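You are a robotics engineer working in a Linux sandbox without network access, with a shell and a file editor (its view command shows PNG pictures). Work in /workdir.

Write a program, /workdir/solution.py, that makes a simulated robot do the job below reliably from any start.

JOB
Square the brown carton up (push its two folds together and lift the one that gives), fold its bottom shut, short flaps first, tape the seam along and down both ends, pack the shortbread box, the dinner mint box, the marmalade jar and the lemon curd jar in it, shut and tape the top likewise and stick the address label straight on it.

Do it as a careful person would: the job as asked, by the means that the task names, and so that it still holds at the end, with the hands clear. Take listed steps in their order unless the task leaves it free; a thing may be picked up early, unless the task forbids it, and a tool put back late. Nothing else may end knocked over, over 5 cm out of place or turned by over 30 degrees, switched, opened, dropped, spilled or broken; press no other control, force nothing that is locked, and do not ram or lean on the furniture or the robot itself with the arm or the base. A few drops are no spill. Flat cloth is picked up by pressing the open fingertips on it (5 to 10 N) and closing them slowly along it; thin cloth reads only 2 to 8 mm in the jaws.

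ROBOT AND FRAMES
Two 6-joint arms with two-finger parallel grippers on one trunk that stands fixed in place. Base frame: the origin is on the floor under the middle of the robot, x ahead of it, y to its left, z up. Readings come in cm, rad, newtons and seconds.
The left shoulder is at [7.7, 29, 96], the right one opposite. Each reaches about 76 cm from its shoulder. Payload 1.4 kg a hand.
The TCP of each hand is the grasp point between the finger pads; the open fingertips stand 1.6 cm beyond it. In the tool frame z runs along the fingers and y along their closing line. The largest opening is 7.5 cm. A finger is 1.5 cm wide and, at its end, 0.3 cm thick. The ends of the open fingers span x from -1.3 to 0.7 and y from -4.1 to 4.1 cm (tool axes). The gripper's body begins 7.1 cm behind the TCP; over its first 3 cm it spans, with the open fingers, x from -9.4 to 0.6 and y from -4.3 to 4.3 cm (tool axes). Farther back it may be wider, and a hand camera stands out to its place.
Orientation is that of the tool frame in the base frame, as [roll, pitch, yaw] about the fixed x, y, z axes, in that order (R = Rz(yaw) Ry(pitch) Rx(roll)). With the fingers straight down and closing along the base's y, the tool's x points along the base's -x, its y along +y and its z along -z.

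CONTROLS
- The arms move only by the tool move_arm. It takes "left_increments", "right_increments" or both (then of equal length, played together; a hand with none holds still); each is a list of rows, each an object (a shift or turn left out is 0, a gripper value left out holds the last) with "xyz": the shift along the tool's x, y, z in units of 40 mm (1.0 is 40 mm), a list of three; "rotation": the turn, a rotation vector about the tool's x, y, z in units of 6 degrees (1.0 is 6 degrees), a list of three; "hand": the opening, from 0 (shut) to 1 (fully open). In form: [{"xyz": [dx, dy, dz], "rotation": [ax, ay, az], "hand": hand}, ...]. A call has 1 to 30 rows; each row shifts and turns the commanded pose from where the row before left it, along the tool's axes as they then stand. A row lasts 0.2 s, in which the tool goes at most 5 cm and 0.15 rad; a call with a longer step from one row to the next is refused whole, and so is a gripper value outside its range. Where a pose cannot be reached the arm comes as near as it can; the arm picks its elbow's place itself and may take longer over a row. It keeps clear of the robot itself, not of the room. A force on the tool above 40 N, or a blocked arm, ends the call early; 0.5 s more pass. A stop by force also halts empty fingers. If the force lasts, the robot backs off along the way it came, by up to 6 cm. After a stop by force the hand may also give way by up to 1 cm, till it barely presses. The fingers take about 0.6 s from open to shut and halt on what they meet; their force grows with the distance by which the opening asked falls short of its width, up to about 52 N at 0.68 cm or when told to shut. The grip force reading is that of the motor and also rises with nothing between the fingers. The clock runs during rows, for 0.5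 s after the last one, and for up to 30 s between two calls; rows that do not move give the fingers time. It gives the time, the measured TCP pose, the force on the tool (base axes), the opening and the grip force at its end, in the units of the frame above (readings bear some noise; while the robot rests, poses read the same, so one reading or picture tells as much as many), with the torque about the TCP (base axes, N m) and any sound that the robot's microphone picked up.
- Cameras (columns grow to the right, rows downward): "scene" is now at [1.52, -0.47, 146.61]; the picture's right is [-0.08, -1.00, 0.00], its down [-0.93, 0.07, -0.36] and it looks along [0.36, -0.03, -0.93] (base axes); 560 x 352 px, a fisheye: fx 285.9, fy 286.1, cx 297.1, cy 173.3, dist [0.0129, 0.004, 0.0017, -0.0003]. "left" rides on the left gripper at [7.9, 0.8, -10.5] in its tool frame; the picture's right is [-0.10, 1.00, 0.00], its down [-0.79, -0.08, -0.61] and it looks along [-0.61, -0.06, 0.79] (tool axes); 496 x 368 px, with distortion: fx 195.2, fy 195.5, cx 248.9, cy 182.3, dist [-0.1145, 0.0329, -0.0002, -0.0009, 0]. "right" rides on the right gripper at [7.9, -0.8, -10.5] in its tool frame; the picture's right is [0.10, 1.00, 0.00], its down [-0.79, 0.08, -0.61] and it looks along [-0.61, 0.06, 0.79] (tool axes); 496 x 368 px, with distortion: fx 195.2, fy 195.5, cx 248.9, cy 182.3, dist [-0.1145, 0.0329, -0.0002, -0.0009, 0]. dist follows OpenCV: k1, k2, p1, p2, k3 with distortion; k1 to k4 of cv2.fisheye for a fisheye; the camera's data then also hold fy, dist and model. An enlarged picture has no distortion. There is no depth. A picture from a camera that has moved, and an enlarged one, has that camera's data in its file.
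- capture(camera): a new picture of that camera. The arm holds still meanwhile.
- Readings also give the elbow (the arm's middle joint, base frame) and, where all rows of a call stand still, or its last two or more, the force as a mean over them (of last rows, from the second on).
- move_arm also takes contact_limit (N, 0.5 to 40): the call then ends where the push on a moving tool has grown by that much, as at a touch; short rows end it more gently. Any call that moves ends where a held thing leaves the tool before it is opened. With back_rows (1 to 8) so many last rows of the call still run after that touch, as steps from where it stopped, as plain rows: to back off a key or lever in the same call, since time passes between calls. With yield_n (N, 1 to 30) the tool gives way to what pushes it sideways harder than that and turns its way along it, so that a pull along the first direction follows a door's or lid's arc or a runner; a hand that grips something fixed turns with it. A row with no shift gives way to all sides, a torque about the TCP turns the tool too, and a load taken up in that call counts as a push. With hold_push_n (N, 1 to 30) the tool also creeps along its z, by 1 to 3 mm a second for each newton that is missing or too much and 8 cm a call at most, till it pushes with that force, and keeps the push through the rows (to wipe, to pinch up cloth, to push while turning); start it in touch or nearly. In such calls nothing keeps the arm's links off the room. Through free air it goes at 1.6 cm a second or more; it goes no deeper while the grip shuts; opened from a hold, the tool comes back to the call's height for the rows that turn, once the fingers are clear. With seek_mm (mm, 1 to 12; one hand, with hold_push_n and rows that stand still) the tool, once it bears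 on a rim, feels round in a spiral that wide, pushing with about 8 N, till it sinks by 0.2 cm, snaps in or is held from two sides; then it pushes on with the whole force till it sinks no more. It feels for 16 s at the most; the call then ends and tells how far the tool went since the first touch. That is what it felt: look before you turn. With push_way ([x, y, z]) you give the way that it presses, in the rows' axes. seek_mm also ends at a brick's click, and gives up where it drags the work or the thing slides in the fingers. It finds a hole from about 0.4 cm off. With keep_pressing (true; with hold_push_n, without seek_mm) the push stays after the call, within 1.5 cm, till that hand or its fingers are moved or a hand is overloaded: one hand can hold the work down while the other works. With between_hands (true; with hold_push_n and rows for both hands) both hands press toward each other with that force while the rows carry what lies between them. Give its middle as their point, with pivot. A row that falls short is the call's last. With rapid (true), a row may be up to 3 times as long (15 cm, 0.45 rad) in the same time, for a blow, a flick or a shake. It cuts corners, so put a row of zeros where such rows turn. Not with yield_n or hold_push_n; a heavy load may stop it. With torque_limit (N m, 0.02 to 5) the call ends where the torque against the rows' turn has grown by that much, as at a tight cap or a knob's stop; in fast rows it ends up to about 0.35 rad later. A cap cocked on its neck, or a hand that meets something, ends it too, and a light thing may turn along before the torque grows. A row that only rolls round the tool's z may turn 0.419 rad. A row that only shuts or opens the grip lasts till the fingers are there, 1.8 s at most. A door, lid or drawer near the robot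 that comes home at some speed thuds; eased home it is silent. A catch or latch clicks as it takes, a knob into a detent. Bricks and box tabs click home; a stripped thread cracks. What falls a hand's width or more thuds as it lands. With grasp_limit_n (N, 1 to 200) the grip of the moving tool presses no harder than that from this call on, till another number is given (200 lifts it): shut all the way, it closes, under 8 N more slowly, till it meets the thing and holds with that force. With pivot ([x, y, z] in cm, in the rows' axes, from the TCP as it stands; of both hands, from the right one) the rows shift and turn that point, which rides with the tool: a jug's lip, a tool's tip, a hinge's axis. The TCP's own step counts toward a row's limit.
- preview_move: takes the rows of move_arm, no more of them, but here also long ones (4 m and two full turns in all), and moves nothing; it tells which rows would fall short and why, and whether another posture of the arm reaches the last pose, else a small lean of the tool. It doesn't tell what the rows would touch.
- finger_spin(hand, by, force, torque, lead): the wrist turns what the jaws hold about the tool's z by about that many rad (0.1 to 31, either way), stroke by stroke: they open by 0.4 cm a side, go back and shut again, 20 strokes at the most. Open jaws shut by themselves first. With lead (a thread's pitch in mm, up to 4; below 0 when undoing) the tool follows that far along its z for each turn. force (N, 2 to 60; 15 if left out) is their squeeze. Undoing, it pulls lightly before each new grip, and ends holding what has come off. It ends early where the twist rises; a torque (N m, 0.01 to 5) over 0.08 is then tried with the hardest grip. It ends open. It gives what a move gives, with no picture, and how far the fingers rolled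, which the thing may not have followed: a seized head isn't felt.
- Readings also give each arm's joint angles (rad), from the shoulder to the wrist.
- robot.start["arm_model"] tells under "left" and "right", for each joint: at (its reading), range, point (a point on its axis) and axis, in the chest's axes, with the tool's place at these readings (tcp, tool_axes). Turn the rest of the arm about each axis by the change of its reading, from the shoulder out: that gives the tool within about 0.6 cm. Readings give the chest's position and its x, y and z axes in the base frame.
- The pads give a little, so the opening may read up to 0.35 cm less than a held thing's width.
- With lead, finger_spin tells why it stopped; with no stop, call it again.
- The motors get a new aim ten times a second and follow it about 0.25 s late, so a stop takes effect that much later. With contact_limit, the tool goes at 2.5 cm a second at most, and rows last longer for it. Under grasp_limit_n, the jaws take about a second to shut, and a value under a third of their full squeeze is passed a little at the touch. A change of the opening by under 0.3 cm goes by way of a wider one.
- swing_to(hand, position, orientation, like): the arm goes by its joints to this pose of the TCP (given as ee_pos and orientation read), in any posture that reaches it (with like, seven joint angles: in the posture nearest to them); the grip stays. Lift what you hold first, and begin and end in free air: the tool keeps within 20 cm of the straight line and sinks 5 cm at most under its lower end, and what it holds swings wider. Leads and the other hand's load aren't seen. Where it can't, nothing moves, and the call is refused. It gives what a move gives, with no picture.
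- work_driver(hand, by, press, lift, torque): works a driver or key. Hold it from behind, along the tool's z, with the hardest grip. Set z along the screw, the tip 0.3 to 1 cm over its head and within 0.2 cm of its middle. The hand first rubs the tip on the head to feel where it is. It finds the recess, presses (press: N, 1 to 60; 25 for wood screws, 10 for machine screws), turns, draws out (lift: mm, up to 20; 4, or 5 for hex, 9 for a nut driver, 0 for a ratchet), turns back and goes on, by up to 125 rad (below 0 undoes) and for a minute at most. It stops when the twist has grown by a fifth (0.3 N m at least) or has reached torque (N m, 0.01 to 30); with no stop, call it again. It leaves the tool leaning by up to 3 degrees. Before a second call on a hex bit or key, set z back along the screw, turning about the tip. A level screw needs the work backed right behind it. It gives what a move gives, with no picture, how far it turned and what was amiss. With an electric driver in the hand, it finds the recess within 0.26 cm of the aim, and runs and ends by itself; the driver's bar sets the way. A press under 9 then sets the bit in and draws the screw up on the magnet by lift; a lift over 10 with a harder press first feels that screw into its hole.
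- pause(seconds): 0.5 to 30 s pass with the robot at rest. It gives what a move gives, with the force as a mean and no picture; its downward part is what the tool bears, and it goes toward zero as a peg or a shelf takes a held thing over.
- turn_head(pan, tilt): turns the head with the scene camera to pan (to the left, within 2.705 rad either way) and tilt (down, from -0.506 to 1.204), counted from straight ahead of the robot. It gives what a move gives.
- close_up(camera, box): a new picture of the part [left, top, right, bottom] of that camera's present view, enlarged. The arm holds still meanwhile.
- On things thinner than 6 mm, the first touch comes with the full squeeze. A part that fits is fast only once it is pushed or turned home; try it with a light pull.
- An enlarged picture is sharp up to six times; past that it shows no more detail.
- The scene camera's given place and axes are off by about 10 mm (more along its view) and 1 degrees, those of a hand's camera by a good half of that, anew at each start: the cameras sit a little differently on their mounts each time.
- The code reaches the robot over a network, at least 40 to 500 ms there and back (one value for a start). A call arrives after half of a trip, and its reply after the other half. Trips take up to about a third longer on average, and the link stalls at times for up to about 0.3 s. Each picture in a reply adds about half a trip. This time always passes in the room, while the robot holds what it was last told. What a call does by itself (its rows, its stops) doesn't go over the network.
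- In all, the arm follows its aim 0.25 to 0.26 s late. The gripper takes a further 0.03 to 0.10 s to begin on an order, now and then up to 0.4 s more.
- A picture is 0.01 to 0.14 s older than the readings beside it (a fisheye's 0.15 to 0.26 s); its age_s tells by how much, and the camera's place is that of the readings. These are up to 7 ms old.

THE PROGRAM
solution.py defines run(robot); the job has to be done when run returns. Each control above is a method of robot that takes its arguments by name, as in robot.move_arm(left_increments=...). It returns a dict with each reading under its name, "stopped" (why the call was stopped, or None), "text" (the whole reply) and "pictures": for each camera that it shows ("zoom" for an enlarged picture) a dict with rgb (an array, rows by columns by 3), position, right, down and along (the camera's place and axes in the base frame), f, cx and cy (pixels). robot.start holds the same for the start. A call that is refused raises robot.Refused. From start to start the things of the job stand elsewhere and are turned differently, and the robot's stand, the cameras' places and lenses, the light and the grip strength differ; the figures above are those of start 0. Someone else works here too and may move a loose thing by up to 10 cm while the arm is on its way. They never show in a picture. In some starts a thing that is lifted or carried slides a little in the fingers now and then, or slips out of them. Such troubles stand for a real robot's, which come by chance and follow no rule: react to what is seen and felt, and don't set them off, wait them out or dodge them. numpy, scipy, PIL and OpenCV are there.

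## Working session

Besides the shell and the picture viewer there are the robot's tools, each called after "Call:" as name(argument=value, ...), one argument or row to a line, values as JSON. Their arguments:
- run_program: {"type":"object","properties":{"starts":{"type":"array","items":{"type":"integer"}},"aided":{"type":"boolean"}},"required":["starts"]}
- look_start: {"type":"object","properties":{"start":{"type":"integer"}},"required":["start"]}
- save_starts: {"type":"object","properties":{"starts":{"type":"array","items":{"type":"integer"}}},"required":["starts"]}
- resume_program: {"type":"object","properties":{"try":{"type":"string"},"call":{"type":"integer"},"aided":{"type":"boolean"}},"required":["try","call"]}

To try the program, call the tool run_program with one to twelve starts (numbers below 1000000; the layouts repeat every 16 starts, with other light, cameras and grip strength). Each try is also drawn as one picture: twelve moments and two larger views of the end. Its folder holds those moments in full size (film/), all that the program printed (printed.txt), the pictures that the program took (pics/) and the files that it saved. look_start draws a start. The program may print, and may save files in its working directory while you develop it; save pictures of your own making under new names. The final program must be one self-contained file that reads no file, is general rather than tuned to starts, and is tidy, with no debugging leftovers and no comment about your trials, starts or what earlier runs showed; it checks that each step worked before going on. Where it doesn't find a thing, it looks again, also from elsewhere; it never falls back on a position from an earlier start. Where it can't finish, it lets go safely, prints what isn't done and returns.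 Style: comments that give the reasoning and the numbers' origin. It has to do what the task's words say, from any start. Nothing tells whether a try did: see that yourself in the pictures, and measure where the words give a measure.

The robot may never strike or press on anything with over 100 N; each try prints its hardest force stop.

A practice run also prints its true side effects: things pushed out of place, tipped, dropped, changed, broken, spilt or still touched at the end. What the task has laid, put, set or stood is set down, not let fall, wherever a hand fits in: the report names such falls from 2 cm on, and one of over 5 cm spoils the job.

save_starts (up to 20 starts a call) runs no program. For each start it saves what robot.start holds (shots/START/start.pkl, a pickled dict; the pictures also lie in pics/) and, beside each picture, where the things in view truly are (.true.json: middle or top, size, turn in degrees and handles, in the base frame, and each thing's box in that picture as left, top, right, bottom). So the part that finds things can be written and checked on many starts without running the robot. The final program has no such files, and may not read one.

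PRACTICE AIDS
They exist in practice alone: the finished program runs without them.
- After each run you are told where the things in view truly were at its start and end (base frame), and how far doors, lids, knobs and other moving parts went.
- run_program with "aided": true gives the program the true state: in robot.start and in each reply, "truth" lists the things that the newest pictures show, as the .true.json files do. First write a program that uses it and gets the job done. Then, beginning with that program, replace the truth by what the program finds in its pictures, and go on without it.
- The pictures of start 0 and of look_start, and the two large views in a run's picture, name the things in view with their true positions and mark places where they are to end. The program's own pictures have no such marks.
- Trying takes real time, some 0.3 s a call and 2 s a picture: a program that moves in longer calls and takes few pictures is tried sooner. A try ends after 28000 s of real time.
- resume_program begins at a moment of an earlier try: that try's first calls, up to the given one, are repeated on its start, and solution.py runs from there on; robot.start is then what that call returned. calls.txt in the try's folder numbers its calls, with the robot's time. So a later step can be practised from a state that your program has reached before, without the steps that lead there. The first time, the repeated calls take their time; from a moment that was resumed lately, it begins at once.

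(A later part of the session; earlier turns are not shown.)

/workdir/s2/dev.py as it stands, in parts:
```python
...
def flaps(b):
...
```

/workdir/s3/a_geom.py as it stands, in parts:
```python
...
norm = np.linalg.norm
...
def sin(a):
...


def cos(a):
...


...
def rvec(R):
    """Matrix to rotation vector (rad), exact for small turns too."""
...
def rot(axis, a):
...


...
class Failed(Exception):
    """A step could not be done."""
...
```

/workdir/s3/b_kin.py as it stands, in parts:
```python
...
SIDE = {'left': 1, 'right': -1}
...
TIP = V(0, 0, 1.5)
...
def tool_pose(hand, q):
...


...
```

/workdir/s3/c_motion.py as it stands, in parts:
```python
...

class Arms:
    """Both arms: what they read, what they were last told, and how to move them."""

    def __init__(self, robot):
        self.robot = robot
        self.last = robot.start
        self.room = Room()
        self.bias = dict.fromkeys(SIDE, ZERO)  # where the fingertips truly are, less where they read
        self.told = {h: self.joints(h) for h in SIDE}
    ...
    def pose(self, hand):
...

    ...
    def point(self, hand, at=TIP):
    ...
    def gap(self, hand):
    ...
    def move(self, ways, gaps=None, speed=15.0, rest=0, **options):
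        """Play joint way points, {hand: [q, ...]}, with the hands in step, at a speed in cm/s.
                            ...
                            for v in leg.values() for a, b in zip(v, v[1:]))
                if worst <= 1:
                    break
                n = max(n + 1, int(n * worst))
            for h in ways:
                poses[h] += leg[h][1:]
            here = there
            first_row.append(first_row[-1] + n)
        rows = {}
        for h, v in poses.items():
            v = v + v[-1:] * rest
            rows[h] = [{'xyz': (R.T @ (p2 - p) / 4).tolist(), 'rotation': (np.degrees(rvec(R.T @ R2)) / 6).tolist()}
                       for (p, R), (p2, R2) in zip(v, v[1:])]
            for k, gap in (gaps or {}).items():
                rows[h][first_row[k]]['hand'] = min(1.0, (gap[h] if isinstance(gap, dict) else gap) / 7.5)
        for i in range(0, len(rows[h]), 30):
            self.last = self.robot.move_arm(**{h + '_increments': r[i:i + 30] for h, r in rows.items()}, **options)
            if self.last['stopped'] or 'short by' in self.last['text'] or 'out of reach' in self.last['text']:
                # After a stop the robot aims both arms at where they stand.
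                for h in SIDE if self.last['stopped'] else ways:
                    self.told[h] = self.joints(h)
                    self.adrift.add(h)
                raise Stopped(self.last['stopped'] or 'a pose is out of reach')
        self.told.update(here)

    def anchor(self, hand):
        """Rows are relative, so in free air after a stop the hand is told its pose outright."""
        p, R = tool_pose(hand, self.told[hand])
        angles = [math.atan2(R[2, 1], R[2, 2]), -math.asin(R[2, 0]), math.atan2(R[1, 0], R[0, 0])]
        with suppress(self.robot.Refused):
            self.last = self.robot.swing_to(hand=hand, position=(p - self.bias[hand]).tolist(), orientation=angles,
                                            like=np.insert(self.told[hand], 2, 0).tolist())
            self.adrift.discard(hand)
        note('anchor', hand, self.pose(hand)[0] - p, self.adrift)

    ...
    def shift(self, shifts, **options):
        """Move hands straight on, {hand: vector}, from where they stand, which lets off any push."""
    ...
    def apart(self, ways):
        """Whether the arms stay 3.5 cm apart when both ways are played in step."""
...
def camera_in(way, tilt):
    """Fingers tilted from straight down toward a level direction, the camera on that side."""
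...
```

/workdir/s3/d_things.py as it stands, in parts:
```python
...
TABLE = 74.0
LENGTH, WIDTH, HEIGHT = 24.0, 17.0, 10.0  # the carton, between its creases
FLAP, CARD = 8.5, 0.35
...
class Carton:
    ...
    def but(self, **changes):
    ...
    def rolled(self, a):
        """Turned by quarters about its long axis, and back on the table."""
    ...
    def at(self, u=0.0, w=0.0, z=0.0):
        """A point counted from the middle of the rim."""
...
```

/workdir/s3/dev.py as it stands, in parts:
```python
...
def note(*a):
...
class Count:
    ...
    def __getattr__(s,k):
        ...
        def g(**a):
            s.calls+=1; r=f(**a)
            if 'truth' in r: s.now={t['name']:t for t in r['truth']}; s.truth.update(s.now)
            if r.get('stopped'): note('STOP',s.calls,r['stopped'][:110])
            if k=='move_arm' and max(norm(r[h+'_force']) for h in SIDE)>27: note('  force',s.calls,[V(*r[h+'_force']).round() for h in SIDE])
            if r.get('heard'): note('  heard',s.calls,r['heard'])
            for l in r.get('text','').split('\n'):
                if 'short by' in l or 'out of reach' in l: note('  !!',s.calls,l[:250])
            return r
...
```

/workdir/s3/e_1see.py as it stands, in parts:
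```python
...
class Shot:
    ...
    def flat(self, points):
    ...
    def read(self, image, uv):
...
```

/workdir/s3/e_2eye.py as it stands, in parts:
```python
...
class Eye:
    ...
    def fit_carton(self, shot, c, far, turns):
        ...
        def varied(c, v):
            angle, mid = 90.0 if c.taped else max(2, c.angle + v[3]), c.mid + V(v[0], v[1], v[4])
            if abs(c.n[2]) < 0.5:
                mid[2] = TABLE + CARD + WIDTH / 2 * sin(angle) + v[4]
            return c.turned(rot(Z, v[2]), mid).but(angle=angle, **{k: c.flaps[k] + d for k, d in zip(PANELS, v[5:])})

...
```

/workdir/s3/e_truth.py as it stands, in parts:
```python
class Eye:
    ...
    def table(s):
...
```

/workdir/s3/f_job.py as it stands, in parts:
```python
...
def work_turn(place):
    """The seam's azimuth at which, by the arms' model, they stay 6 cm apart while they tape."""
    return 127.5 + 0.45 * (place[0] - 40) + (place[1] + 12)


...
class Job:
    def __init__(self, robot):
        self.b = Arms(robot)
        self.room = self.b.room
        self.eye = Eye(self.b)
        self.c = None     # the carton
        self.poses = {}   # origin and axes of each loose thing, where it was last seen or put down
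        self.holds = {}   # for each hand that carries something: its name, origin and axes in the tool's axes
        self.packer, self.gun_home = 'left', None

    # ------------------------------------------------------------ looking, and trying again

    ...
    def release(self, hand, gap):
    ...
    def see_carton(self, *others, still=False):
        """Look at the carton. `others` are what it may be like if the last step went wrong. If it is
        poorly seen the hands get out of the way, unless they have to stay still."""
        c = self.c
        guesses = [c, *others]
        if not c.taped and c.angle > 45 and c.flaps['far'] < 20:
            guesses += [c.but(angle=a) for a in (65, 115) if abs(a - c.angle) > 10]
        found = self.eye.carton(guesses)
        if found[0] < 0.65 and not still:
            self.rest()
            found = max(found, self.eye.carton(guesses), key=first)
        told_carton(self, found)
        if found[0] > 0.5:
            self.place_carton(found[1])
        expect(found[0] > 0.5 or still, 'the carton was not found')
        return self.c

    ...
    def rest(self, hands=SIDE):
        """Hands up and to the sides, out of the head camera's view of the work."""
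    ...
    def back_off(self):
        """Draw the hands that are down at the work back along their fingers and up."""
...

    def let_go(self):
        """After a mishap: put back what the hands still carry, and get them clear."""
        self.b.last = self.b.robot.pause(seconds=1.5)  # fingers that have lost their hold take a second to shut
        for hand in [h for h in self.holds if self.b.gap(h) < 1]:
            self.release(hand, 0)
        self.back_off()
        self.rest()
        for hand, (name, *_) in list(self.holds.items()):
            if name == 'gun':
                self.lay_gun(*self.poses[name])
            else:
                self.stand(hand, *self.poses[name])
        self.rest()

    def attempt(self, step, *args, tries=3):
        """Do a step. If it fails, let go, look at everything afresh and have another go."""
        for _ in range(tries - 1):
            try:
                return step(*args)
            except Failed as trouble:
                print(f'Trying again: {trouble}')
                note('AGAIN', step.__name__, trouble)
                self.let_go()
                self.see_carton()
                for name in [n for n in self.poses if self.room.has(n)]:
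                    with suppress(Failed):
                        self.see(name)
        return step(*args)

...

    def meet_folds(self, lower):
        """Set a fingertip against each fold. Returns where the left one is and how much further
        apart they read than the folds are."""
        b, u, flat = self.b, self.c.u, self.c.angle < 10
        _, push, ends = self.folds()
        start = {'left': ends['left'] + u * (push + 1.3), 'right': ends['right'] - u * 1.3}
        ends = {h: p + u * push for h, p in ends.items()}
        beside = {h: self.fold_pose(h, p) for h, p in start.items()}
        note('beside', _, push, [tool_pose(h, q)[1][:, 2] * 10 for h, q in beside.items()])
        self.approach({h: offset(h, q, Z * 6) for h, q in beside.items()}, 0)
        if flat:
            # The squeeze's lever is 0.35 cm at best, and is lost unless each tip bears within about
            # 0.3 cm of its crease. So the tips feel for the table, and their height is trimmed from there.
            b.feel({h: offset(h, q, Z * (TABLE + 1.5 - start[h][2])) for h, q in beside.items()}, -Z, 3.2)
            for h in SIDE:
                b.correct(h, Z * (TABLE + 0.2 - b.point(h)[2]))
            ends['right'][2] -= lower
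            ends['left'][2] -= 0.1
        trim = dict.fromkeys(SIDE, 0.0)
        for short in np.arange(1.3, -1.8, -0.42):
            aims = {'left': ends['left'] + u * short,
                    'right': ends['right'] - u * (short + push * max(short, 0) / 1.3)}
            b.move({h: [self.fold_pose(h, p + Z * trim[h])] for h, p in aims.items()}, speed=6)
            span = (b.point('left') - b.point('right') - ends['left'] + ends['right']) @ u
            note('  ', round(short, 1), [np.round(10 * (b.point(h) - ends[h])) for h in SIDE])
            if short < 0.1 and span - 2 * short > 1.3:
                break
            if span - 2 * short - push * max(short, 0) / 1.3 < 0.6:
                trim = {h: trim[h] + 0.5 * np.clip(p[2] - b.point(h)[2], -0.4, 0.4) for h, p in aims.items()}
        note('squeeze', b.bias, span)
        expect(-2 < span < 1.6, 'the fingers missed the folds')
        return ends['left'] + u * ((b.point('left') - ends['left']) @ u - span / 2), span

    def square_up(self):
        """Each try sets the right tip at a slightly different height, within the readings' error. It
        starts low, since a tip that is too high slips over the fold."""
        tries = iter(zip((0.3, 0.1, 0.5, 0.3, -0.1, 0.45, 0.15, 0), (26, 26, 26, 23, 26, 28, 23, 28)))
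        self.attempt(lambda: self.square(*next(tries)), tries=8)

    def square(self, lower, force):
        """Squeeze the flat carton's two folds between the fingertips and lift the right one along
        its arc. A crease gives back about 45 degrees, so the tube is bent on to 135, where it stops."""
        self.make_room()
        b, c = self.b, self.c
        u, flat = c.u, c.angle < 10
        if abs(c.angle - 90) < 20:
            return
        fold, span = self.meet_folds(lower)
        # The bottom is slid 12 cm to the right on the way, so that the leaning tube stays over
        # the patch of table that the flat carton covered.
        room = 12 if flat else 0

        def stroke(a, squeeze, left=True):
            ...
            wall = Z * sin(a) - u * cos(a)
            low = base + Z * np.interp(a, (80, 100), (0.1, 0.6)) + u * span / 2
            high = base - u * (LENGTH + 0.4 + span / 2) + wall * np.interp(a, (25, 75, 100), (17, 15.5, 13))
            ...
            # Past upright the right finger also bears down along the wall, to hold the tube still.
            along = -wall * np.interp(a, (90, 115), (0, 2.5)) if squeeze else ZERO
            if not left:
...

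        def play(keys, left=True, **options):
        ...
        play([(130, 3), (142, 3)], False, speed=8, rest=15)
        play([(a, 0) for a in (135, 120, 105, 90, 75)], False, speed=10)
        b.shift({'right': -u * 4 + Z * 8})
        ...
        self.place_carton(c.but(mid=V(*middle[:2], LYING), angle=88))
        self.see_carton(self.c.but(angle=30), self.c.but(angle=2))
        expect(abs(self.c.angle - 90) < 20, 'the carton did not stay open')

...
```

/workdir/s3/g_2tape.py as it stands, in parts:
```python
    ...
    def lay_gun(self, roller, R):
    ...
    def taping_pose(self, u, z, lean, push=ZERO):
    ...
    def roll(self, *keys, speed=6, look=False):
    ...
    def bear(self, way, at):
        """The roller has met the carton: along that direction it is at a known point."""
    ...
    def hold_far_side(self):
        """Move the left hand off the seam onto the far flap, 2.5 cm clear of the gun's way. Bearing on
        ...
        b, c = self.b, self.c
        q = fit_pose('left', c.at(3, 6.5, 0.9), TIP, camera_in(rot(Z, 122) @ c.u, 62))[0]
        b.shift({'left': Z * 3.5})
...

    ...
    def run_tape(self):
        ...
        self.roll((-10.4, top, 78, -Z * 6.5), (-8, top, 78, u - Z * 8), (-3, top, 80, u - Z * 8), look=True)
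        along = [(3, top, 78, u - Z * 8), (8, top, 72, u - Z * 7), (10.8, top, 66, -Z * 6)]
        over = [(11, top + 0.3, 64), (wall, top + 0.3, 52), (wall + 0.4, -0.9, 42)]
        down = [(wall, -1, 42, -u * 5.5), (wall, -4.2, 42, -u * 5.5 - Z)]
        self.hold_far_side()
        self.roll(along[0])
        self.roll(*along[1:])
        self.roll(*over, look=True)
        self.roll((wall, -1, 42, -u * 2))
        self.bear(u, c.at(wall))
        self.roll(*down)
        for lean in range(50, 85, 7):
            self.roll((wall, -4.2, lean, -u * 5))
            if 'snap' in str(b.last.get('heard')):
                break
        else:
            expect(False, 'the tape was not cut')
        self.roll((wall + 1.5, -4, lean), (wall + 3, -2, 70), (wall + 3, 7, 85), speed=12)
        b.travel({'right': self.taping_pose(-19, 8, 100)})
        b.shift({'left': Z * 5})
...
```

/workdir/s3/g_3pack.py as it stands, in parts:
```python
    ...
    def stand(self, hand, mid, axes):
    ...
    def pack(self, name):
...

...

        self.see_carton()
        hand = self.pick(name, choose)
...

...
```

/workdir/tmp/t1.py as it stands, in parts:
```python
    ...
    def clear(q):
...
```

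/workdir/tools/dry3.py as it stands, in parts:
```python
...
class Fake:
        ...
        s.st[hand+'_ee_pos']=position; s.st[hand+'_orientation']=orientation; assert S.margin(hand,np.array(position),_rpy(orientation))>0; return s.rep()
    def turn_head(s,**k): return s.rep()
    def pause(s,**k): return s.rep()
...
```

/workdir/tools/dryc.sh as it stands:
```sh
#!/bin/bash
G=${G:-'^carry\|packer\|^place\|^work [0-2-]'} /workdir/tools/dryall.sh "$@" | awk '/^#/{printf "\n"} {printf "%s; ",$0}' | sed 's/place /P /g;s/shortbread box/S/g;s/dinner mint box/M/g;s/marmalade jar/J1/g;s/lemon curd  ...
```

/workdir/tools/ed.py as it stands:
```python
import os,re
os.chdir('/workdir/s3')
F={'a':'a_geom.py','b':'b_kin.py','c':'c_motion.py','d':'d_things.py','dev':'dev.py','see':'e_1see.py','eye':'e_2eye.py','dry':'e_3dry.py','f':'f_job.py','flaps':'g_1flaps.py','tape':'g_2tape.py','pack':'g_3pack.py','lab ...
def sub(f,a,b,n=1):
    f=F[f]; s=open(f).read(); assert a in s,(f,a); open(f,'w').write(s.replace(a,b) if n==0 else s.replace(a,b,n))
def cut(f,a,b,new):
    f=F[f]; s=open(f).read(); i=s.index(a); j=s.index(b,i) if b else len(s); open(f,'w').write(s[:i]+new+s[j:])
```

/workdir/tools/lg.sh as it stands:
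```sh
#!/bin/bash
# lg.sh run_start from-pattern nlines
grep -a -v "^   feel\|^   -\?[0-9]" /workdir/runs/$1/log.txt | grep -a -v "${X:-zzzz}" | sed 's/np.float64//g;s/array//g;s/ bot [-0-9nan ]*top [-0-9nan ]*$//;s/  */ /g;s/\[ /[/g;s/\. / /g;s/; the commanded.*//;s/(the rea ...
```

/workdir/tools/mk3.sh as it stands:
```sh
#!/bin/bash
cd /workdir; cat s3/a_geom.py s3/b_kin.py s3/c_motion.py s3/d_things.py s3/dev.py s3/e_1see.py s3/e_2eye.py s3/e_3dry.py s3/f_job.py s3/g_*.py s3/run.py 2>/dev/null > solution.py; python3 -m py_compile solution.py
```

```bash
cd /workdir; python3 - <<'E'
exec(open('/workdir/tools/ed.py').read())
# rows helper + preview
sub('c',"""        rows = {}
        for h, v in poses.items():
            v = v + v[-1:] * rest
            rows[h] = [{'xyz': (R.T @ (p2 - p) / 4).tolist(), 'rotation': (np.degrees(rvec(R.T @ R2)) / 6).tolist()}
                       for (p, R), (p2, R2) in zip(v, v[1:])]
            for k, gap""","""        rows = {h: as_rows(v + v[-1:] * rest) for h, v in poses.items()}
        for h in rows:
            for k, gap""")
sub('c',"class Arms:",'''def as_rows(poses):
    return [{'xyz': (R.T @ (p2 - p) / 4).tolist(), 'rotation': (np.degrees(rvec(R.T @ R2)) / 6).tolist()}
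            for (p, R), (p2, R2) in zip(poses, poses[1:])]


def falls_short(reply):
    return 'short by' in reply['text'] or 'out of reach' in reply['text']


class Arms:''')
sub('c',"if self.last['stopped'] or 'short by' in self.last['text'] or 'out of reach' in self.last['text']:","if self.last['stopped'] or falls_short(self.last):")
sub('c',"    def anchor(self, hand):",'''    def allowed(self, hand, way):
        """Whether the robot, which keeps its arms apart by its own measure, would go through these postures."""
        rows = as_rows([tool_pose(hand, q) for q in [self.told[hand]] + way])
        reply = self.robot.preview_move(**{hand + '_increments': rows})
        note('  preview', reply['text'][:200])
        return not falls_short(reply)

    def anchor(self, hand):''')
sub('tape',"c.at(3, 6.5, 0.9), TIP, camera_in(rot(Z, 122) @ c.u, 62)","c.at(4.5, 6.5, 0.9), TIP, camera_in(rot(Z, 116) @ c.u, 66)")
cut('tape',"        along = [(3, top, 78","        for lean in range(50","""        self.hold_far_side()
        # Down the left end the handle is kept low, so that the blade stays off the card, but it has
        # to pass over the left elbow.
        for low in range(43, 58, 3):
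            over = [(11, top + 0.3, 64), (wall, top + 0.3, low + 10), (wall + 0.4, -0.9, low)]
            down = [(wall, -1, low, -u * 5.5), (wall, -4.2, low, -u * 5.5 - Z)]
            if b.allowed('right', [self.taping_pose(k[0] + 0.5, *k[1:]) for k in over + down]):
                break
        self.roll((3, top, 78, u - Z * 8))
        self.roll((8, top, 72, u - Z * 7), (10.8, top, 66, -Z * 6))
        self.roll(*over, look=True)
        self.roll((wall, -1, low, -u * 2))
        self.bear(u, c.at(wall))
        self.roll(*down)
""")
sub('tape',"for lean in range(50, 85, 7):","for lean in range(low + 7, 90, 7):")
sub('f',"return 127.5 + 0.45","return 129 + 0.45")
# carton: heights and guesses
sub('eye',"""            if abs(c.n[2]) < 0.5:
                mid[2] = TABLE + CARD + WIDTH / 2 * sin(angle) + v[4]
""","""            mid[2] = v[4] + (TABLE + CARD + WIDTH / 2 * sin(angle) if abs(c.n[2]) < 0.5 else c.rolled(0).mid[2] - 0.3)
""")
sub('f',"""        if not c.taped and c.angle > 45 and c.flaps['far'] < 20:
            guesses += [c.but(angle=a) for a in (65, 115) if abs(a - c.angle) > 10]
""","""        if not c.taped and c.flaps['far'] < 20:
            # It opens and shuts like a parallelogram, about the wall that lies on the table.
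            guesses += [c.but(angle=a, mid=c.mid + c.u * WIDTH / 2 * (cos(c.angle) - cos(a)) * (c.n[2] < 0.5))
                        for a in (2, 22, 45, 68, 90, 115)[3 * (c.n[2] > 0.5):] if abs(a - c.angle) > 10]
""")
sub('f',"self.see_carton(self.c.but(angle=30), self.c.but(angle=2))","self.see_carton()")
# squaring
cut('f',"    def square_up(self):","        \"\"\"Squeeze the flat",'''    def square_up(self):
        forces = iter((26, 26, 26, 28, 23, 26, 28, 23, 26))
        self.attempt(lambda: self.square(next(forces)), tries=9)

    def square(self, force):
''')
sub('f',"def meet_folds(self, lower):","def meet_folds(self):")
sub('f',"self.meet_folds(lower)","self.meet_folds()")
sub('f',"ends['right'][2] -= lower","ends['right'][2] += self.tip_height")
sub('f',"        self.packer, self.gun_home = 'left', None\n","        self.packer, self.gun_home = 'left', None\n        self.tip_height = -0.05  # of the right fingertip over the flat carton's right crease\n")
sub('f',"np.interp(a, (80, 100), (0.1, 0.6))","np.interp(a, (40, 70, 100), (0.1, 0.5, 0.8))")
sub('f',"np.interp(a, (90, 115), (0, 2.5))","np.interp(a, (90, 120), (0, 4.2))")
cut('f',"        if flat:\n            # The creases creep","        play([(a, 0) for a in","""        def apart():
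            return norm(b.point('left') - b.point('right'))

        if flat:
            play([(2, 5)], speed=10, rest=1)
            before = apart()
            # The creases creep at first, so the full squeeze is kept up for some seconds.
            play([(2, force)], speed=10)
            play([(6, force), (14, force)], speed=7, rest=14)
            play([(25, 18), (38, 10), (38, 5)], speed=7, rest=1)
            # Opened by 38 degrees, the folds are 2.2 cm nearer than when flat. Nearer still, the
            # right tip has slipped over its fold; if nothing gave, it was too low.
            nearer = before - apart()
            note('nearer', nearer, self.tip_height)
            if not DRY and not 1 < nearer < 3.8:
                self.tip_height += -0.27 if nearer > 3 or self.tip_height > 0.35 else 0.16
                play([(20, 6), (3, 4), (3, -3)], speed=7)
                raise Failed('the fold did not give')
        play([(a, 4 if a < 60 else 2.8) for a in (40, 55, 70, 85, 100, 112, 124) if a > c.angle], speed=10)
        b.move({'right': [stroke(124, 3.5, False)['right']]})
        b.shift({'left': -b.pose('left')[1][:, 2] * 14 + Z * 4}, speed=20)
        play([(133, 3.5), (142, 3.5)], False, speed=8, rest=15)
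""")
sub('f',"            if short < 0.1 and span - 2 * short > 1.3:","            if short < 0.1 and span - 2 * short > 1.5:")
# letting go
cut('f',"    def let_go(self):","    def attempt",'''    def let_go(self):
        """After a mishap: put back what the hands still carry, and get them clear."""
        for tries_left in (2, 1, 0):
            # Fingers that have lost their hold take a second or two to shut.
            self.b.last = self.b.robot.pause(seconds=2.5)
            try:
                for hand in [h for h in self.holds if self.b.gap(h) < 1]:
                    self.release(hand, 0)
                self.back_off()
                self.rest()
                for hand, (name, *_) in list(self.holds.items()):
                    if name == 'gun':
                        self.lay_gun(*self.poses[name])
                    else:
                        self.stand(hand, *self.poses[name])
                return self.rest()
            except Failed:
                if not tries_left:
                    raise

''')
sub('dev',"            if r.get('stopped'): note('STOP',s.calls,r['stopped'][:110])","            if r.get('stopped'): note('STOP',s.calls,r['stopped'][:80],[r[h+'_finger_gap'] for h in SIDE])")
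sub('dev',"            for l in r.get('text','').split('\\n'):","            for l in r.get('text','').split('\\n')*(k!='preview_move'):")
E
cd /workdir; sed -i 's/    def turn_head(s,\*\*k): return s.rep()/&\n    def preview_move(s,**k): return s.rep()/' tools/dry3.py; tools/mk3.sh; time W=50 G='^work\|FAILED\|CRASH\|AGAIN\|DONE' tools/dryc.sh 0 1 5 9
```

```text
#0 dry ok 747 s 302 calls; work 3.0 49 -2.62 -45.0; work 3.0 44 3.0 -0.0; work 3.0 44 0.63 -43.0; work 3.0 44 3.0 0.0; DONE; 
#1 dry ok 697 s 267 calls; work 1.21 21 -7.43 -50.1; work 1.21 21 1.21 0.0; work 0.31 29 0.41 -41.2; work 0.31 29 0.21 -0.0; DONE; 
#5 dry ok 735 s 276 calls; work 3.0 60 -1.18 -42.1; work 3.0 60 3.0 0.0; work 2.31 60 2.41 -34.1; work 2.31 60 1.51 -0.0; DONE; 
#9 dry ok 713 s 282 calls; work 3.0 60 -2.62 -45.0; work 3.0 50 3.0 0.0; work 3.0 50 3.0 -35.9; work 3.0 50 3.0 0.0; DONE; 
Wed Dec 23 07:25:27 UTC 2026
real	2m27.702s
user	4m35.733s
sys	0m0.520s
```

Call:
run_program(
  starts=[1,4,7,8],
  aided=true,
)

```text
start 1: the program ran to its end; ended at 590 s after 281 calls; force stops 1, the hardest at 40 N; side effects: none; picture: runs/065_start1/film.png
truly, at the start (base frame, cm): brown carton middle [29.8, -2.9, 74.2], turned -79.0 degrees; shortbread box middle [52.0, 7.8, 75.8], turned 9.0 degrees; brown carton inside top [25.4, -3.8, 82.8], turned -79.0 degrees; dinner mint box middle [53.9, 29.1, 75.5], turned 102.0 degrees; marmalade jar middle [28.0, 18.0, 77.0], turned -62.0 degrees; lemon curd jar middle [40.3, 28.2, 77.0], turned -79.0 degrees; address label middle [52.8, -22.5, 81.5], turned -97.0 degrees; brown carton left wall middle [29.1, 0.5, 74.9], turned to 2.0 degrees (shut 90.0, open 0.0); brown carton front bottom flap middle [20.6,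 -4.8, 74.2], turned to 0.0 degrees (shut 90.0, open 0.0); brown carton left bottom flap middle [20.3, -1.2, 74.9], turned to 0.0 degrees (shut 90.0, open 0.0); brown carton back wall middle [33.2, -19.5, 75.2], turned to 178.0 degrees (shut 90.0, open 0.0); brown carton back bottom flap middle [24.0, -21.4, 75.2], turned to 0.0 degrees (shut 90.0, open 0.0); brown carton left top flap middle [37.9, 2.3, 74.9], turned to 0.0 degrees (shut 90.0, open 0.0); brown carton front top flap middle [39.0, -1.0, 74.2], turned to 0.0 degrees (shut 90.0, open 0.0); brown carton back top flap middle [42.4, -17.7, 75.2], turned to 0.0 degrees (shut 90.0, open 0.0); microwave power dial middle [43.0, 46.7, 110.4], turned to 180.0 degrees (shut 0.0, open 180.0)
truly, at the end (base frame, cm): brown carton middle [31.5, -12.2, 87.6], turned -44.0 degrees; shortbread box middle [48.3, 16.8, 75.8], turned -22.0 degrees; brown carton inside top [37.5, -5.9, 92.1], turned -44.0 degrees; dinner mint box middle [53.9, 29.1, 75.5], turned 102.0 degrees; marmalade jar middle [30.2, 24.6, 77.0], turned -63.0 degrees; lemon curd jar middle [40.3, 28.2, 77.0], turned -79.0 degrees; address label middle [52.8, -22.5, 81.5], turned -97.0 degrees; microwave timer dial middle [43.0, 46.7, 100.7], turned to 0.0 degrees (shut 0.0, open 300.0); microwave power dial middle [43.0, 46.7, 110.4], turned to 180.0 degrees (shut 0.0, open 180.0); red tape gun middle [37.4, -40.0, 76.9], turned 37.0 degrees; microwave door middle [45.8, 69.6, 105.1], turned to 0.0 degrees (shut 0.0, open 100.0); brown carton front bottom flap middle [34.5, -9.1, 92.7], turned to 90.0 degrees (shut 90.0, open 0.0); brown carton right bottom flap middle [43.3, -11.4, 92.3], turned to 89.8 degrees (shut 90.0, open 0.0); brown carton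 right wall middle [46.4, -14.4, 87.6], turned to 89.1 degrees (shut 90.0, open 0.0); brown carton front top flap middle [31.5, -12.2, 78.3], turned to 0.4 degrees (shut 90.0, open 0.0); brown carton right top flap middle [46.3, -14.4, 78.7], turned to 0.3 degrees (shut 90.0, open 0.0)
truly, parts that move: brown carton left wall turns from 90 (shut) to 0 (open) degrees: 2 at the start, 2 to 135 on the way, 89.1 at the end; brown carton front bottom flap turns from 90 (shut) to 0 (open) degrees: 0 at the start, -1.5 to 90.1 on the way, 90 at the end; brown carton left bottom flap turns from 90 (shut) to 0 (open) degrees: 0 at the start, 0 to 143.1 on the way, 89.8 at the end; brown carton back wall turns from 90 (shut) to 0 (open) degrees: 178 at the start, 45 to 178 on the way, 90.9 at the end; brown carton back bottom flap turns from 90 (shut) to 0 (open) degrees: 0 at the start, -1.5 to 90.3 on the way, 90.1 at the end; brown carton left top flap turns from 90 (shut) to 0 (open) degrees: 0 at the start, 0 to 1.4 on the way, 1.2 at the end; brown carton front top flap turns from 90 (shut) to 0 (open) degrees: 0 at the start, -1.2 to 2.4 on the way, 0.4 at the end; brown carton back top flap turns from 90 (shut) to 0 (open) degrees: 0 at the start, -2.2 to 4.4 on the way, 1.8 at the end
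Trying again: stopped in row 4 (left hand): the force on the tool passed its limit at 40 N (the readings are from after the stop); the commanded pose is now the measured one
Trying again: the arms cannot move the carton to any free place
Trying again: the arms cannot move the carton to any free place
Trying again: a pose is out of reach
Trying again: a pose is out of reach
Trying again: a pose is out of reach
Stopped because a pose is out of reach. Not done: turn the carton over, pack the shortbread box, pack the dinner mint box, pack the marmalade jar, pack the lemon curd jar, fold the top shut, tape the top, put the tape gun back, stick the label on

start 4: the program ran to its end; ended at 414 s after 276 calls; force stops 1, the hardest at 40 N; side effects: none; picture: runs/065_start4/film.png
truly, at the start (base frame, cm): brown carton middle [29.4, -4.1, 74.2], turned -89.0 degrees; shortbread box middle [37.1, 20.9, 75.8], turned 102.0 degrees; brown carton inside top [24.9, -4.1, 82.8], turned -89.0 degrees; dinner mint box middle [56.4, -5.9, 75.5], turned 73.0 degrees; marmalade jar middle [45.8, 24.8, 77.0], turned -80.0 degrees; lemon curd jar middle [28.7, 21.1, 77.0], turned -16.0 degrees; address label middle [58.9, -28.2, 81.5], turned -85.0 degrees; microwave timer dial middle [43.0, 41.7, 100.7], turned to 0.0 degrees (shut 0.0, open 300.0); brown carton front bottom flap middle [20.0, -4.1, 74.2], turned to 0.0 degrees (shut 90.0, open 0.0); brown carton left bottom flap middle [20.4, -0.6, 74.9], turned to 0.0 degrees (shut 90.0, open 0.0); brown carton left wall middle [29.4, -0.5, 74.9], turned to 2.0 degrees (shut 90.0, open 0.0); brown carton back wall middle [29.6, -21.0, 75.2], turned to 178.0 degrees (shut 90.0, open 0.0); brown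 carton back bottom flap middle [20.2, -21.1, 75.2], turned to 0.0 degrees (shut 90.0, open 0.0); brown carton left top flap middle [38.4, -0.5, 74.9], turned to 0.0 degrees (shut 90.0, open 0.0); brown carton front top flap middle [38.8, -4.0, 74.2], turned to 0.0 degrees (shut 90.0, open 0.0); brown carton back top flap middle [38.9, -21.0, 75.2], turned to 0.0 degrees (shut 90.0, open 0.0)
truly, at the end (base frame, cm): brown carton middle [31.6, -16.3, 74.7], turned -91.0 degrees; shortbread box middle [37.1, 20.9, 75.8], turned 102.0 degrees; brown carton inside top [27.0, -15.9, 83.3], turned -91.0 degrees; dinner mint box middle [48.2, 14.7, 75.5], turned 14.0 degrees; marmalade jar middle [45.8, 24.8, 77.0], turned -80.0 degrees; lemon curd jar middle [28.7, 21.1, 77.0], turned -16.0 degrees; address label middle [58.9, -28.2, 81.5], turned -85.0 degrees; microwave timer dial middle [43.0, 41.7, 100.7], turned to 0.0 degrees (shut 0.0, open 300.0); microwave power dial middle [43.0, 41.7, 110.4], turned to 180.0 degrees (shut 0.0, open 180.0); brown carton back wall middle [31.1, -32.7, 79.5], turned to 166.7 degrees (shut 90.0, open 0.0); brown carton back bottom flap middle [21.8, -32.5, 79.2], turned to 1.1 degrees (shut 90.0, open 0.0); brown carton back top flap middle [40.5, -32.9, 79.7], turned to 0.2 degrees (shut 90.0, open 0.0); microwave door middle [45.8, 64.6, 105.1], turned to 0.0 degrees (shut 0.0, open 100.0); brown carton right top flap middle [40.1, -36.7, 77.5], turned to 0.6 degrees (shut 90.0, open 0.0); red tape gun middle [36.5, -51.2, 76.9], turned 10.0 degrees; top sink unit drawer middle [49.6, 64.5, 78.8], slid to 0.0 (shut 0.0, open 47.5)
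truly, parts that move: microwave timer dial turns from 0 (shut) to 300 (open) degrees: 0 at the start, 0 to 0 on the way, 0 at the end; brown carton front bottom flap turns from 90 (shut) to 0 (open) degrees: 0 at the start, -0.6 to 3.5 on the way, 1.1 at the end; brown carton left bottom flap turns from 90 (shut) to 0 (open) degrees: 0 at the start, -2.4 to 1.4 on the way, 1.4 at the end; brown carton left wall turns from 90 (shut) to 0 (open) degrees: 2 at the start, 2 to 43.5 on the way, 15 at the end; brown carton back wall turns from 90 (shut) to 0 (open) degrees: 178 at the start, 136.5 to 178 on the way, 166.7 at the end; brown carton back bottom flap turns from 90 (shut) to 0 (open) degrees: 0 at the start, -0.9 to 7.4 on the way, 1.1 at the end; brown carton left top flap turns from 90 (shut) to 0 (open) degrees: 0 at the start, 0 to 0.1 on the way, 0.1 at the end; brown carton front top flap turns from 90 (shut) to 0 (open) degrees: 0 at the start, 0 to 0.4 on the way, 0.3 at the end
Trying again: the fold did not give
Trying again: stopped in row 5 (left hand): the force on the tool passed its limit at 40 N (the readings are from after the stop); the commanded pose is now the measured one
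Trying again: the fold did not give
Trying again: a pose is out of reach
Trying again: a pose is out of reach
Trying again: a pose is out of reach
Trying again: a pose is out of reach
Trying again: a pose is out of reach
Stopped because a pose is out of reach. Not done: square the carton up, stand it on its top, fold the bottom shut, turn the tape gun round, tape the bottom, turn the carton over, pack the shortbread box, pack the dinner mint box, pack the marmalade jar, pack the lemon curd jar, fold the top shut, tape the top, put the tape gun back, stick the label on

start 7: the program ran to its end; ended at 789 s after 356 calls; force stops 0; side effects: none; picture: runs/065_start7/film.png
truly, at the start (base frame, cm): brown carton middle [41.8, -10.0, 74.2], turned -106.0 degrees; shortbread box middle [55.0, 19.0, 75.8], turned 16.0 degrees; brown carton inside top [37.5, -8.7, 82.8], turned -106.0 degrees; dinner mint box middle [57.5, 5.3, 75.5], turned -15.0 degrees; marmalade jar middle [30.9, 12.4, 77.0], turned 31.0 degrees; lemon curd jar middle [28.1, 23.0, 77.0], turned 54.0 degrees; address label middle [61.4, -34.0, 81.5], turned -65.0 degrees; brown carton back bottom flap middle [28.0, -23.7, 75.2], turned to 0.0 degrees (shut 90.0, open 0.0); brown carton left bottom flap middle [34.1, -4.1, 74.9], turned to 0.0 degrees (shut 90.0, open 0.0); brown carton front bottom flap middle [32.7, -7.4, 74.2], turned to 0.0 degrees (shut 90.0, open 0.0); brown carton back wall middle [37.0, -26.3, 75.2], turned to 178.0 degrees (shut 90.0, open 0.0); brown carton left wall middle [42.7, -6.6, 74.9], turned to 2.0 degrees (shut 90.0, open 0.0); microwave timer dial middle [48.0, 36.6, 100.7], turned to 0.0 degrees (shut 0.0, open 300.0); microwave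 power dial middle [48.0, 36.6, 110.4], turned to 180.0 degrees (shut 0.0, open 180.0); brown carton back top flap middle [46.0, -28.9, 75.2], turned to 0.0 degrees (shut 90.0, open 0.0); brown carton front top flap middle [50.8, -12.6, 74.2], turned to 0.0 degrees (shut 90.0, open 0.0)
truly, at the end (base frame, cm): brown carton middle [47.9, -13.5, 79.2], turned -59.0 degrees; marmalade jar middle [48.1, -22.6, 77.7], turned 89.0 degrees; lemon curd jar middle [41.5, -26.3, 77.7], turned 57.0 degrees; address label middle [38.0, -20.5, 84.5], turned 31.0 degrees; microwave timer dial middle [48.0, 36.6, 100.7], turned to 0.0 degrees (shut 0.0, open 300.0); microwave power dial middle [48.0, 36.6, 110.4], turned to 180.0 degrees (shut 0.0, open 180.0); microwave door middle [50.8, 59.6, 105.1], turned to 0.0 degrees (shut 0.0, open 100.0); brown carton back top flap middle [36.9, -20.4, 84.3], turned to 90.0 degrees (shut 90.0, open 0.0); brown carton right top flap middle [44.6, -24.8, 83.9], turned to 89.8 degrees (shut 90.0, open 0.0); brown carton back wall middle [33.2, -22.7, 79.2], turned to 90.9 degrees (shut 90.0, open 0.0); brown carton right wall middle [46.9, -28.5, 79.2], turned to 89.1 degrees (shut 90.0, open 0.0); brown carton front top flap middle [44.2, -15.7, 84.3], turned to 90.1 degrees (shut 90.0, open 0.0); red tape gun middle [49.3, -53.8, 76.9], turned 1.0 degrees; brown carton right bottom flap middle [44.6, -24.8, 74.5], turned to 89.7 degrees (shut 90.0, open 0.0); brown carton back bottom flap middle [36.9, -20.4, 74.2], turned to 90.0 degrees (shut 90.0, open 0.0); brown carton left top flap middle [36.5, -11.3, 83.9], turned to 89.8 degrees (shut 90.0, open 0.0)
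truly, parts that move: brown carton back bottom flap turns from 90 (shut) to 0 (open) degrees: 0 at the start, -1.5 to 90.3 on the way, 90 at the end; brown carton left bottom flap turns from 90 (shut) to 0 (open) degrees: 0 at the start, 0 to 147.8 on the way, 89.7 at the end; brown carton front bottom flap turns from 90 (shut) to 0 (open) degrees: 0 at the start, -1.5 to 90.3 on the way, 90 at the end; brown carton back wall turns from 90 (shut) to 0 (open) degrees: 178 at the start, 45 to 178 on the way, 90.9 at the end; brown carton left wall turns from 90 (shut) to 0 (open) degrees: 2 at the start, 2 to 135 on the way, 89.1 at the end; microwave timer dial turns from 0 (shut) to 300 (open) degrees: 0 at the start, 0 to 0 on the way, 0 at the end; microwave power dial turns from 0 (shut) to 180 (open) degrees: 180 at the start, 180 to 180 on the way, 180 at the end; brown carton back top flap turns from 90 (shut) to 0 (open) degrees: 0 at the start, -1 to 90.2 on the way, 90 at the end
The carton is packed, taped and labelled.

start 8: the program ran to its end; ended at 855 s after 388 calls; force stops 1, the hardest at 45 N; side effects: none; picture: runs/065_start8/film.png
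truly, at the start (base frame, cm): brown carton middle [35.3, -14.3, 74.2], turned -98.0 degrees; shortbread box middle [44.1, 5.9, 75.8], turned -19.0 degrees; brown carton inside top [30.9, -13.6, 82.8], turned -98.0 degrees; dinner mint box middle [61.3, 3.0, 75.5], turned 109.0 degrees; marmalade jar middle [27.5, 12.2, 77.0], turned -143.0 degrees; lemon curd jar middle [38.2, 23.3, 77.0], turned -166.0 degrees; address label middle [56.0, -30.7, 81.5], turned -93.0 degrees; microwave timer dial middle [48.0, 36.7, 100.7], turned to 0.0 degrees (shut 0.0, open 300.0); microwave power dial middle [48.0, 36.7, 110.4], turned to 180.0 degrees (shut 0.0, open 180.0); brown carton left bottom flap middle [26.9, -9.5, 74.9], turned to 0.0 degrees (shut 90.0, open 0.0); brown carton front bottom flap middle [26.0, -12.9, 74.2], turned to 0.0 degrees (shut 90.0, open 0.0); brown carton left wall middle [35.8, -10.8, 74.9], turned to 2.0 degrees (shut 90.0, open 0.0); microwave door middle [50.8, 59.6, 105.1], turned to 0.0 degrees (shut 0.0, open 100.0); brown carton back bottom flap middle [23.6, -29.7, 75.2], turned to 0.0 degrees (shut 90.0, open 0.0); brown carton back wall middle [32.8, -31.1, 75.2], turned to 178.0 degrees (shut 90.0, open 0.0); brown carton left top flap middle [44.7, -12.1, 74.9], turned to 0.0 degrees (shut 90.0, open 0.0)
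truly, at the end (base frame, cm): brown carton middle [42.6, -14.3, 79.2], turned -62.0 degrees; dinner mint box middle [32.7, -21.4, 76.1], turned 120.0 degrees; address label middle [32.0, -21.2, 84.5], turned 31.0 degrees; microwave timer dial middle [48.0, 36.7, 100.7], turned to 0.0 degrees (shut 0.0, open 300.0); microwave power dial middle [48.0, 36.7, 110.4], turned to 180.0 degrees (shut 0.0, open 180.0); brown carton right top flap middle [38.6, -25.5, 83.9], turned to 89.8 degrees (shut 90.0, open 0.0); microwave door middle [50.8, 59.6, 105.1], turned to 0.0 degrees (shut 0.0, open 100.0); brown carton back top flap middle [31.1, -20.7, 84.3], turned to 90.1 degrees (shut 90.0, open 0.0); brown carton right wall middle [40.7, -29.3, 79.2], turned to 89.1 degrees (shut 90.0, open 0.0); brown carton back wall middle [27.3, -22.7, 79.2], turned to 90.9 degrees (shut 90.0, open 0.0); brown carton front top flap middle [38.7, -16.4, 84.3], turned to 90.1 degrees (shut 90.0, open 0.0); brown carton left top flap middle [31.3, -11.5, 83.9], turned to 89.8 degrees (shut 90.0, open 0.0); red tape gun middle [49.6, -54.6, 76.9], turned 2.0 degrees; top sink unit drawer middle [54.6, 59.5, 78.8], slid to 0.0 (shut 0.0, open 47.5); brown carton front bottom flap middle [38.7, -16.4, 74.2], turned to 90.0 degrees (shut 90.0, open 0.0); label feeder middle [58.6, -30.8, 77.7], turned -93.0 degrees
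truly, parts that move: microwave timer dial turns from 0 (shut) to 300 (open) degrees: 0 at the start, 0 to 0 on the way, 0 at the end; microwave power dial turns from 0 (shut) to 180 (open) degrees: 180 at the start, 180 to 180 on the way, 180 at the end; brown carton left bottom flap turns from 90 (shut) to 0 (open) degrees: 0 at the start, 0 to 141.4 on the way, 89.7 at the end; brown carton front bottom flap turns from 90 (shut) to 0 (open) degrees: 0 at the start, -1.5 to 90.3 on the way, 90 at the end; brown carton left wall turns from 90 (shut) to 0 (open) degrees: 2 at the start, 2 to 135 on the way, 89.1 at the end; microwave door turns from 0 (shut) to 100 (open) degrees: 0 at the start, 0 to 0 on the way, 0 at the end; brown carton back bottom flap turns from 90 (shut) to 0 (open) degrees: 0 at the start, -1.5 to 90.3 on the way, 90 at the end; brown carton back wall turns from 90 (shut) to 0 (open) degrees: 178 at the start, 45 to 178 on the way, 90.9 at the end
Trying again: stopped in row 5 (right hand): the force on the tool passed its limit at 45 N (the readings are from after the stop); the commanded pose is now the measured one
The carton is packed, taped and labelled.
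```

```bash
cd /workdir; tools/lg.sh 065_start4 beside 36 | grep -v "approach\|anchor\|thing"; echo; X='roll\|gun \|heard' tools/lg.sh 065_start1 beside 10;  X='roll\|gun \|heard' W=200 tools/lg.sh 065_start1 "ckpt 4" 34; echo; grep -a -B4 -A2 STOP runs/065_start8/log.txt | cut -c1-200; grep -a "nearer\|preview" runs/065_start[78]/log.txt | cut -c1-200
```

```text
beside 0.41 0 [([0.1, -4.1, -9.1]), ([-0.1, 4.1, -9.1])]
squeeze {'left': ([0 , 0 , 0.3]), 'right': ([0., 0., -0.])} 0.02
(2, 5) [-0.1 -0.1 0 ] [1 -41.3 0.7] | C[29.4, -4.2, 74.2] y-89.0 t0 wall 2
(2, 26) [-0.2 -0.6 0.3] [0.8 -40.6 0.8] | C[29.4, -4.2, 74.2] y-89.0 t0 wall 2
(14, 26) [-0.1 -1 0.4] [0.7 -40.7 4.1] | C[29.4, -4.6, 74.2] y-90.0 t0 wall 14
(38, 5) [0.8 -6 1.6] [0.3 -39.4 10.5] | C[30.0, -8.6, 74.2] y-90.0 t0 wall 2
nearer 6.67 -0.05
(3, -3) [0 0.2 -0.1] [1.1 -42 0.8] | C[30.0, -8.9, 74.6] y-89.0 t2 wall 2
AGAIN <lambda> the fold did not give
 see#48 0.88 [30 -17.5 74.4] 92 n0 a2 [0, 0, 1, 0] | err [-0.1 -0.1 -0.3] 1 a2 [0, 0, 0, 0] res 0.0
beside 0.39 1 [([0.1, -4.1, -9.1]), ([0.5, 3.3, -9.4])]
squeeze {'left': ([0 , 0 , 0.4]), 'right': ([0., 0., -0.])} 0.01
(2, 5) [-0.1 -0.1 0.1] [1.2 -41.3 0.7] | C[29.8, -8.4, 74.3] y-88.0 t0 wall 3
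(2, 26) [-0.1 -0.7 0.3] [1 -40.6 0.7] | C[29.8, -8.4, 74.3] y-89.0 t0 wall 3
(14, 26) [0.1 -1.1 0.5] [0.8 -40.5 4.4] | C[29.9, -8.8, 74.4] y-89.0 t1 wall 16
(38, 5) [0 -3.2 0.1] [0.9 -41 10.1] | C[29.8, -11.5, 74.3] y-89.0 t1 wall 38
nearer 2.04 -0.32
STOP 74 stopped in row 5 (left hand): the force on the tool passed its limit at 40 N (th [0.0, 0.0]
AGAIN <lambda> stopped in row 5 (left hand): the force on the tool passed its limit at 40 N 
 see#80 0.89 [29.9 -20.1 75 ] 88 n0 a4 [0, 0, 1, 0] | err [-0.1 -0.1 -0.3] 1 a6 [0, 0, -1, 0] res 0.0
beside 0.37 2 [([-0.1, -4.1, -9.1]), ([2.3, 3.9, -8.9])]
squeeze {'left': ([0 , 0 , 0.3]), 'right': ([0 , 0 , -0.1])} -0.2
(2, 5) [-0.1 -0.2 0 ] [-1 -41.3 0.6] | C[30.1, -10.1, 74.2] y-92.0 t0 wall 5
 force 104 [([1., 24., -1.]), ([-0., -27., -0.])]
(2, 26) [-0.1 -0.7 0.3] [-1.1 -40.5 0.9] | C[30.1, -10.1, 74.2] y-92.0 t0 wall 6
(14, 26) [0.1 -1.1 0.5] [-1.4 -40.2 4.4] | C[30.1, -10.4, 74.2] y-93.0 t0 wall 18
(38, 5) [0 -5 1.1] [-1.9 -39.2 10.2] | C[29.7, -15.0, 74.7] y-88.0 t2 wall 5
nearer 5.69 -0.32
(3, -3) [0.2 0.2 -0.1] [-1 -42 0.8] | C[29.0, -15.8, 74.6] y-85.0 t2 wall 2
AGAIN <lambda> the fold did not give
 see#112 0.86 [29.7 -24.3 74.6] 96 n0 a2 [0, 1, 3, 0] | err [-0.2 -0.1 -0.1] 0 a2 [0, 1, 0, 0] res 0.0
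beside 0.38 0 [([-1.1, -4 , -9.1]), ([4.3, 4.5, -7.8])]

beside 0.4 0 [([0.9, -4 , -9.1]), ([-0.9, 4 , -9.1])]
 approach 0.91 0.04
squeeze {'left': ([0 , 0 , 0.3]), 'right': ([0 , 0 , 0.6])} 0.25
(2, 5) [-0 0.1 0 ] [9 -40.4 0.8] | C[29.8, -2.9, 74.2] y-78.0 t0 wall 2
(2, 26) [0.1 -0.4 0.2] [8.9 -39.6 0.8] | C[29.8, -2.8, 74.2] y-79.0 t0 wall 2
(14, 26) [0.1 -0.8 0.4] [8.7 -39.7 4.1] | C[29.6, -3.2, 74.3] y-79.0 t1 wall 13
(38, 5) [0.5 -2.9 0 ] [8.6 -40.4 10.1] | C[30.2, -5.9, 74.2] y-79.0 t0 wall 35
nearer 1.84 -0.05
STOP 56 stopped in row 4 (left hand): the force on the tool passed its limit at 40 N (th [0.0, 0.0]
AGAIN <lambda> stopped in row 4 (left hand): the force on the tool passed its limit at 40 N 
anchor left [-0.1 -0.1 -0.1] {'right'}
== ckpt 4 call 197 t 379.5
work 1.21 25 0.94 1.69
shut [-1.9 -4.6 1.5] [6.4 -0.2 -7.7] -250.51 | C[31.4, -12.1, 87.6] y-44.0 t90 wall 89
 see#208 0.91 [37.8 -6 87.1] 136 n1 a90 [90, 90, 90, 90] | err [0.3 -0.1 -0.5] -0 a89 [90, 90, 90, 86] res 0.0
 preview right hand would fall short: row 3 (row 3: the arm would meet the robot's body; short by 0.6 cm and 0.017 rad; another posture of the arm reaches the last pose)
 preview every row is in reach
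 see#242 0.92 [37.8 -6.1 87.2] 136 n1 a89 [90, 83, 92, 90] | err [0.3 -0.1 -0.4] -0 a89 [90, 90, 92, 90] res 0.0
tape [1.0, 1.0]
== ckpt 5 call 243 t 484.3
carry [38 -8 82.8] 88 0.07 [7.5, 0]
 !! 244 left hand out of reach, approached as far as the arm can: row 26 (row 26: the arm would meet the robot's body; short by 1.2 cm and 0.035 rad)
AGAIN stand_up a pose is out of reach
 !! 247 left hand out of reach, approached as far as the arm can: row 1 (row 1: the arm would meet the robot's body; short by 1.2 cm and 0.0 rad)
anchor left [0 0.1 -0.1] {'right'}
anchor right [0 0.1 0 ] set()
 see#252 0.96 [37.8 -6.1 87.2] 136 n-1 a90 [0, 0, 1, 0] | err [0.2 -0.2 -0.4] 0 a90 [0, 0, 0, 0] res 0.1
carry [38 -8 82.8] 88 0.07 [7.5, 0]
 !! 259 left hand out of reach, approached as far as the arm can: row 26 (row 26: the arm would meet the robot's body; short by 1.1 cm and 0.035 rad)
AGAIN stand_up a pose is out of reach
 !! 262 left hand out of reach, approached as far as the arm can: row 1 (row 1: the arm would meet the robot's body; short by 1.2 cm and 0.0 rad)
anchor left [0 0 -0.1] {'right'}
anchor right [0 0 0.] set()
 see#267 0.94 [37.8 -6.1 87.3] 136 n-1 a90 [0, 0, 1, 0] | err [0.2 -0.2 -0.3] 0 a90 [0, 0, 0, 0] res 0.1
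carry [38 -8 82.8] 88 0.07 [7.5, 0]
 !! 274 left hand out of reach, approached as far as the arm can: row 26 (row 26: the arm would meet the robot's body; short by 1.0 cm and 0.035 rad)
FAILED a pose is out of reach
 !! 276 left hand out of reach, approached as far as the arm can: row 1 (row 1: the arm would meet the robot's body; short by 1.2 cm and 0.0 rad)
anchor left [-0.1 0.1 -0.1] {'right'}
anchor right [0.1 0.1 0.1] set()

(14, 26) [-0.9 -1.3  0.4] [ -5.7 -40.    4.2] | C[35.0, -15.3, 74.2] y-97.0 t0 wall 14 bot 0 nan 0 0 top 0 nan 0 0
(38, 5) [-0.6 -3.2  0.3] [ -5.8 -40.5  10. ] | C[34.8, -17.9, 74.3] y-98.0 t1 wall 36 bot 0 nan 0 0 top 0 nan 0 0
nearer 1.87 -0.05
(124, 2.8) [ -2.2 -12.2   0.5] [ -4.7 -28.4  12.3] | C[32.5, -30.8, 74.2] y-99.0 t0 wall 135 bot 0 nan 0 0 top 2 nan 0 -0
STOP 47 stopped in row 5 (right hand): the force on the tool passed its limit at 45 N (t [0.0, 0.0]
AGAIN <lambda> stopped in row 5 (right hand): the force on the tool passed its limit at 45 N (the readings are from after the stop); the commanded pose is now the measured one
anchor left [-0.1 -0.2 -0.1] {'right'}
runs/065_start7/log.txt:nearer 2.02 -0.05
runs/065_start7/log.txt:  preview every row is in reach
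runs/065_start7/log.txt:  preview every row is in reach
runs/065_start8/log.txt:nearer 1.87 -0.05
runs/065_start8/log.txt:  preview every row is in reach
runs/065_start8/log.txt:  preview every row is in reach
```

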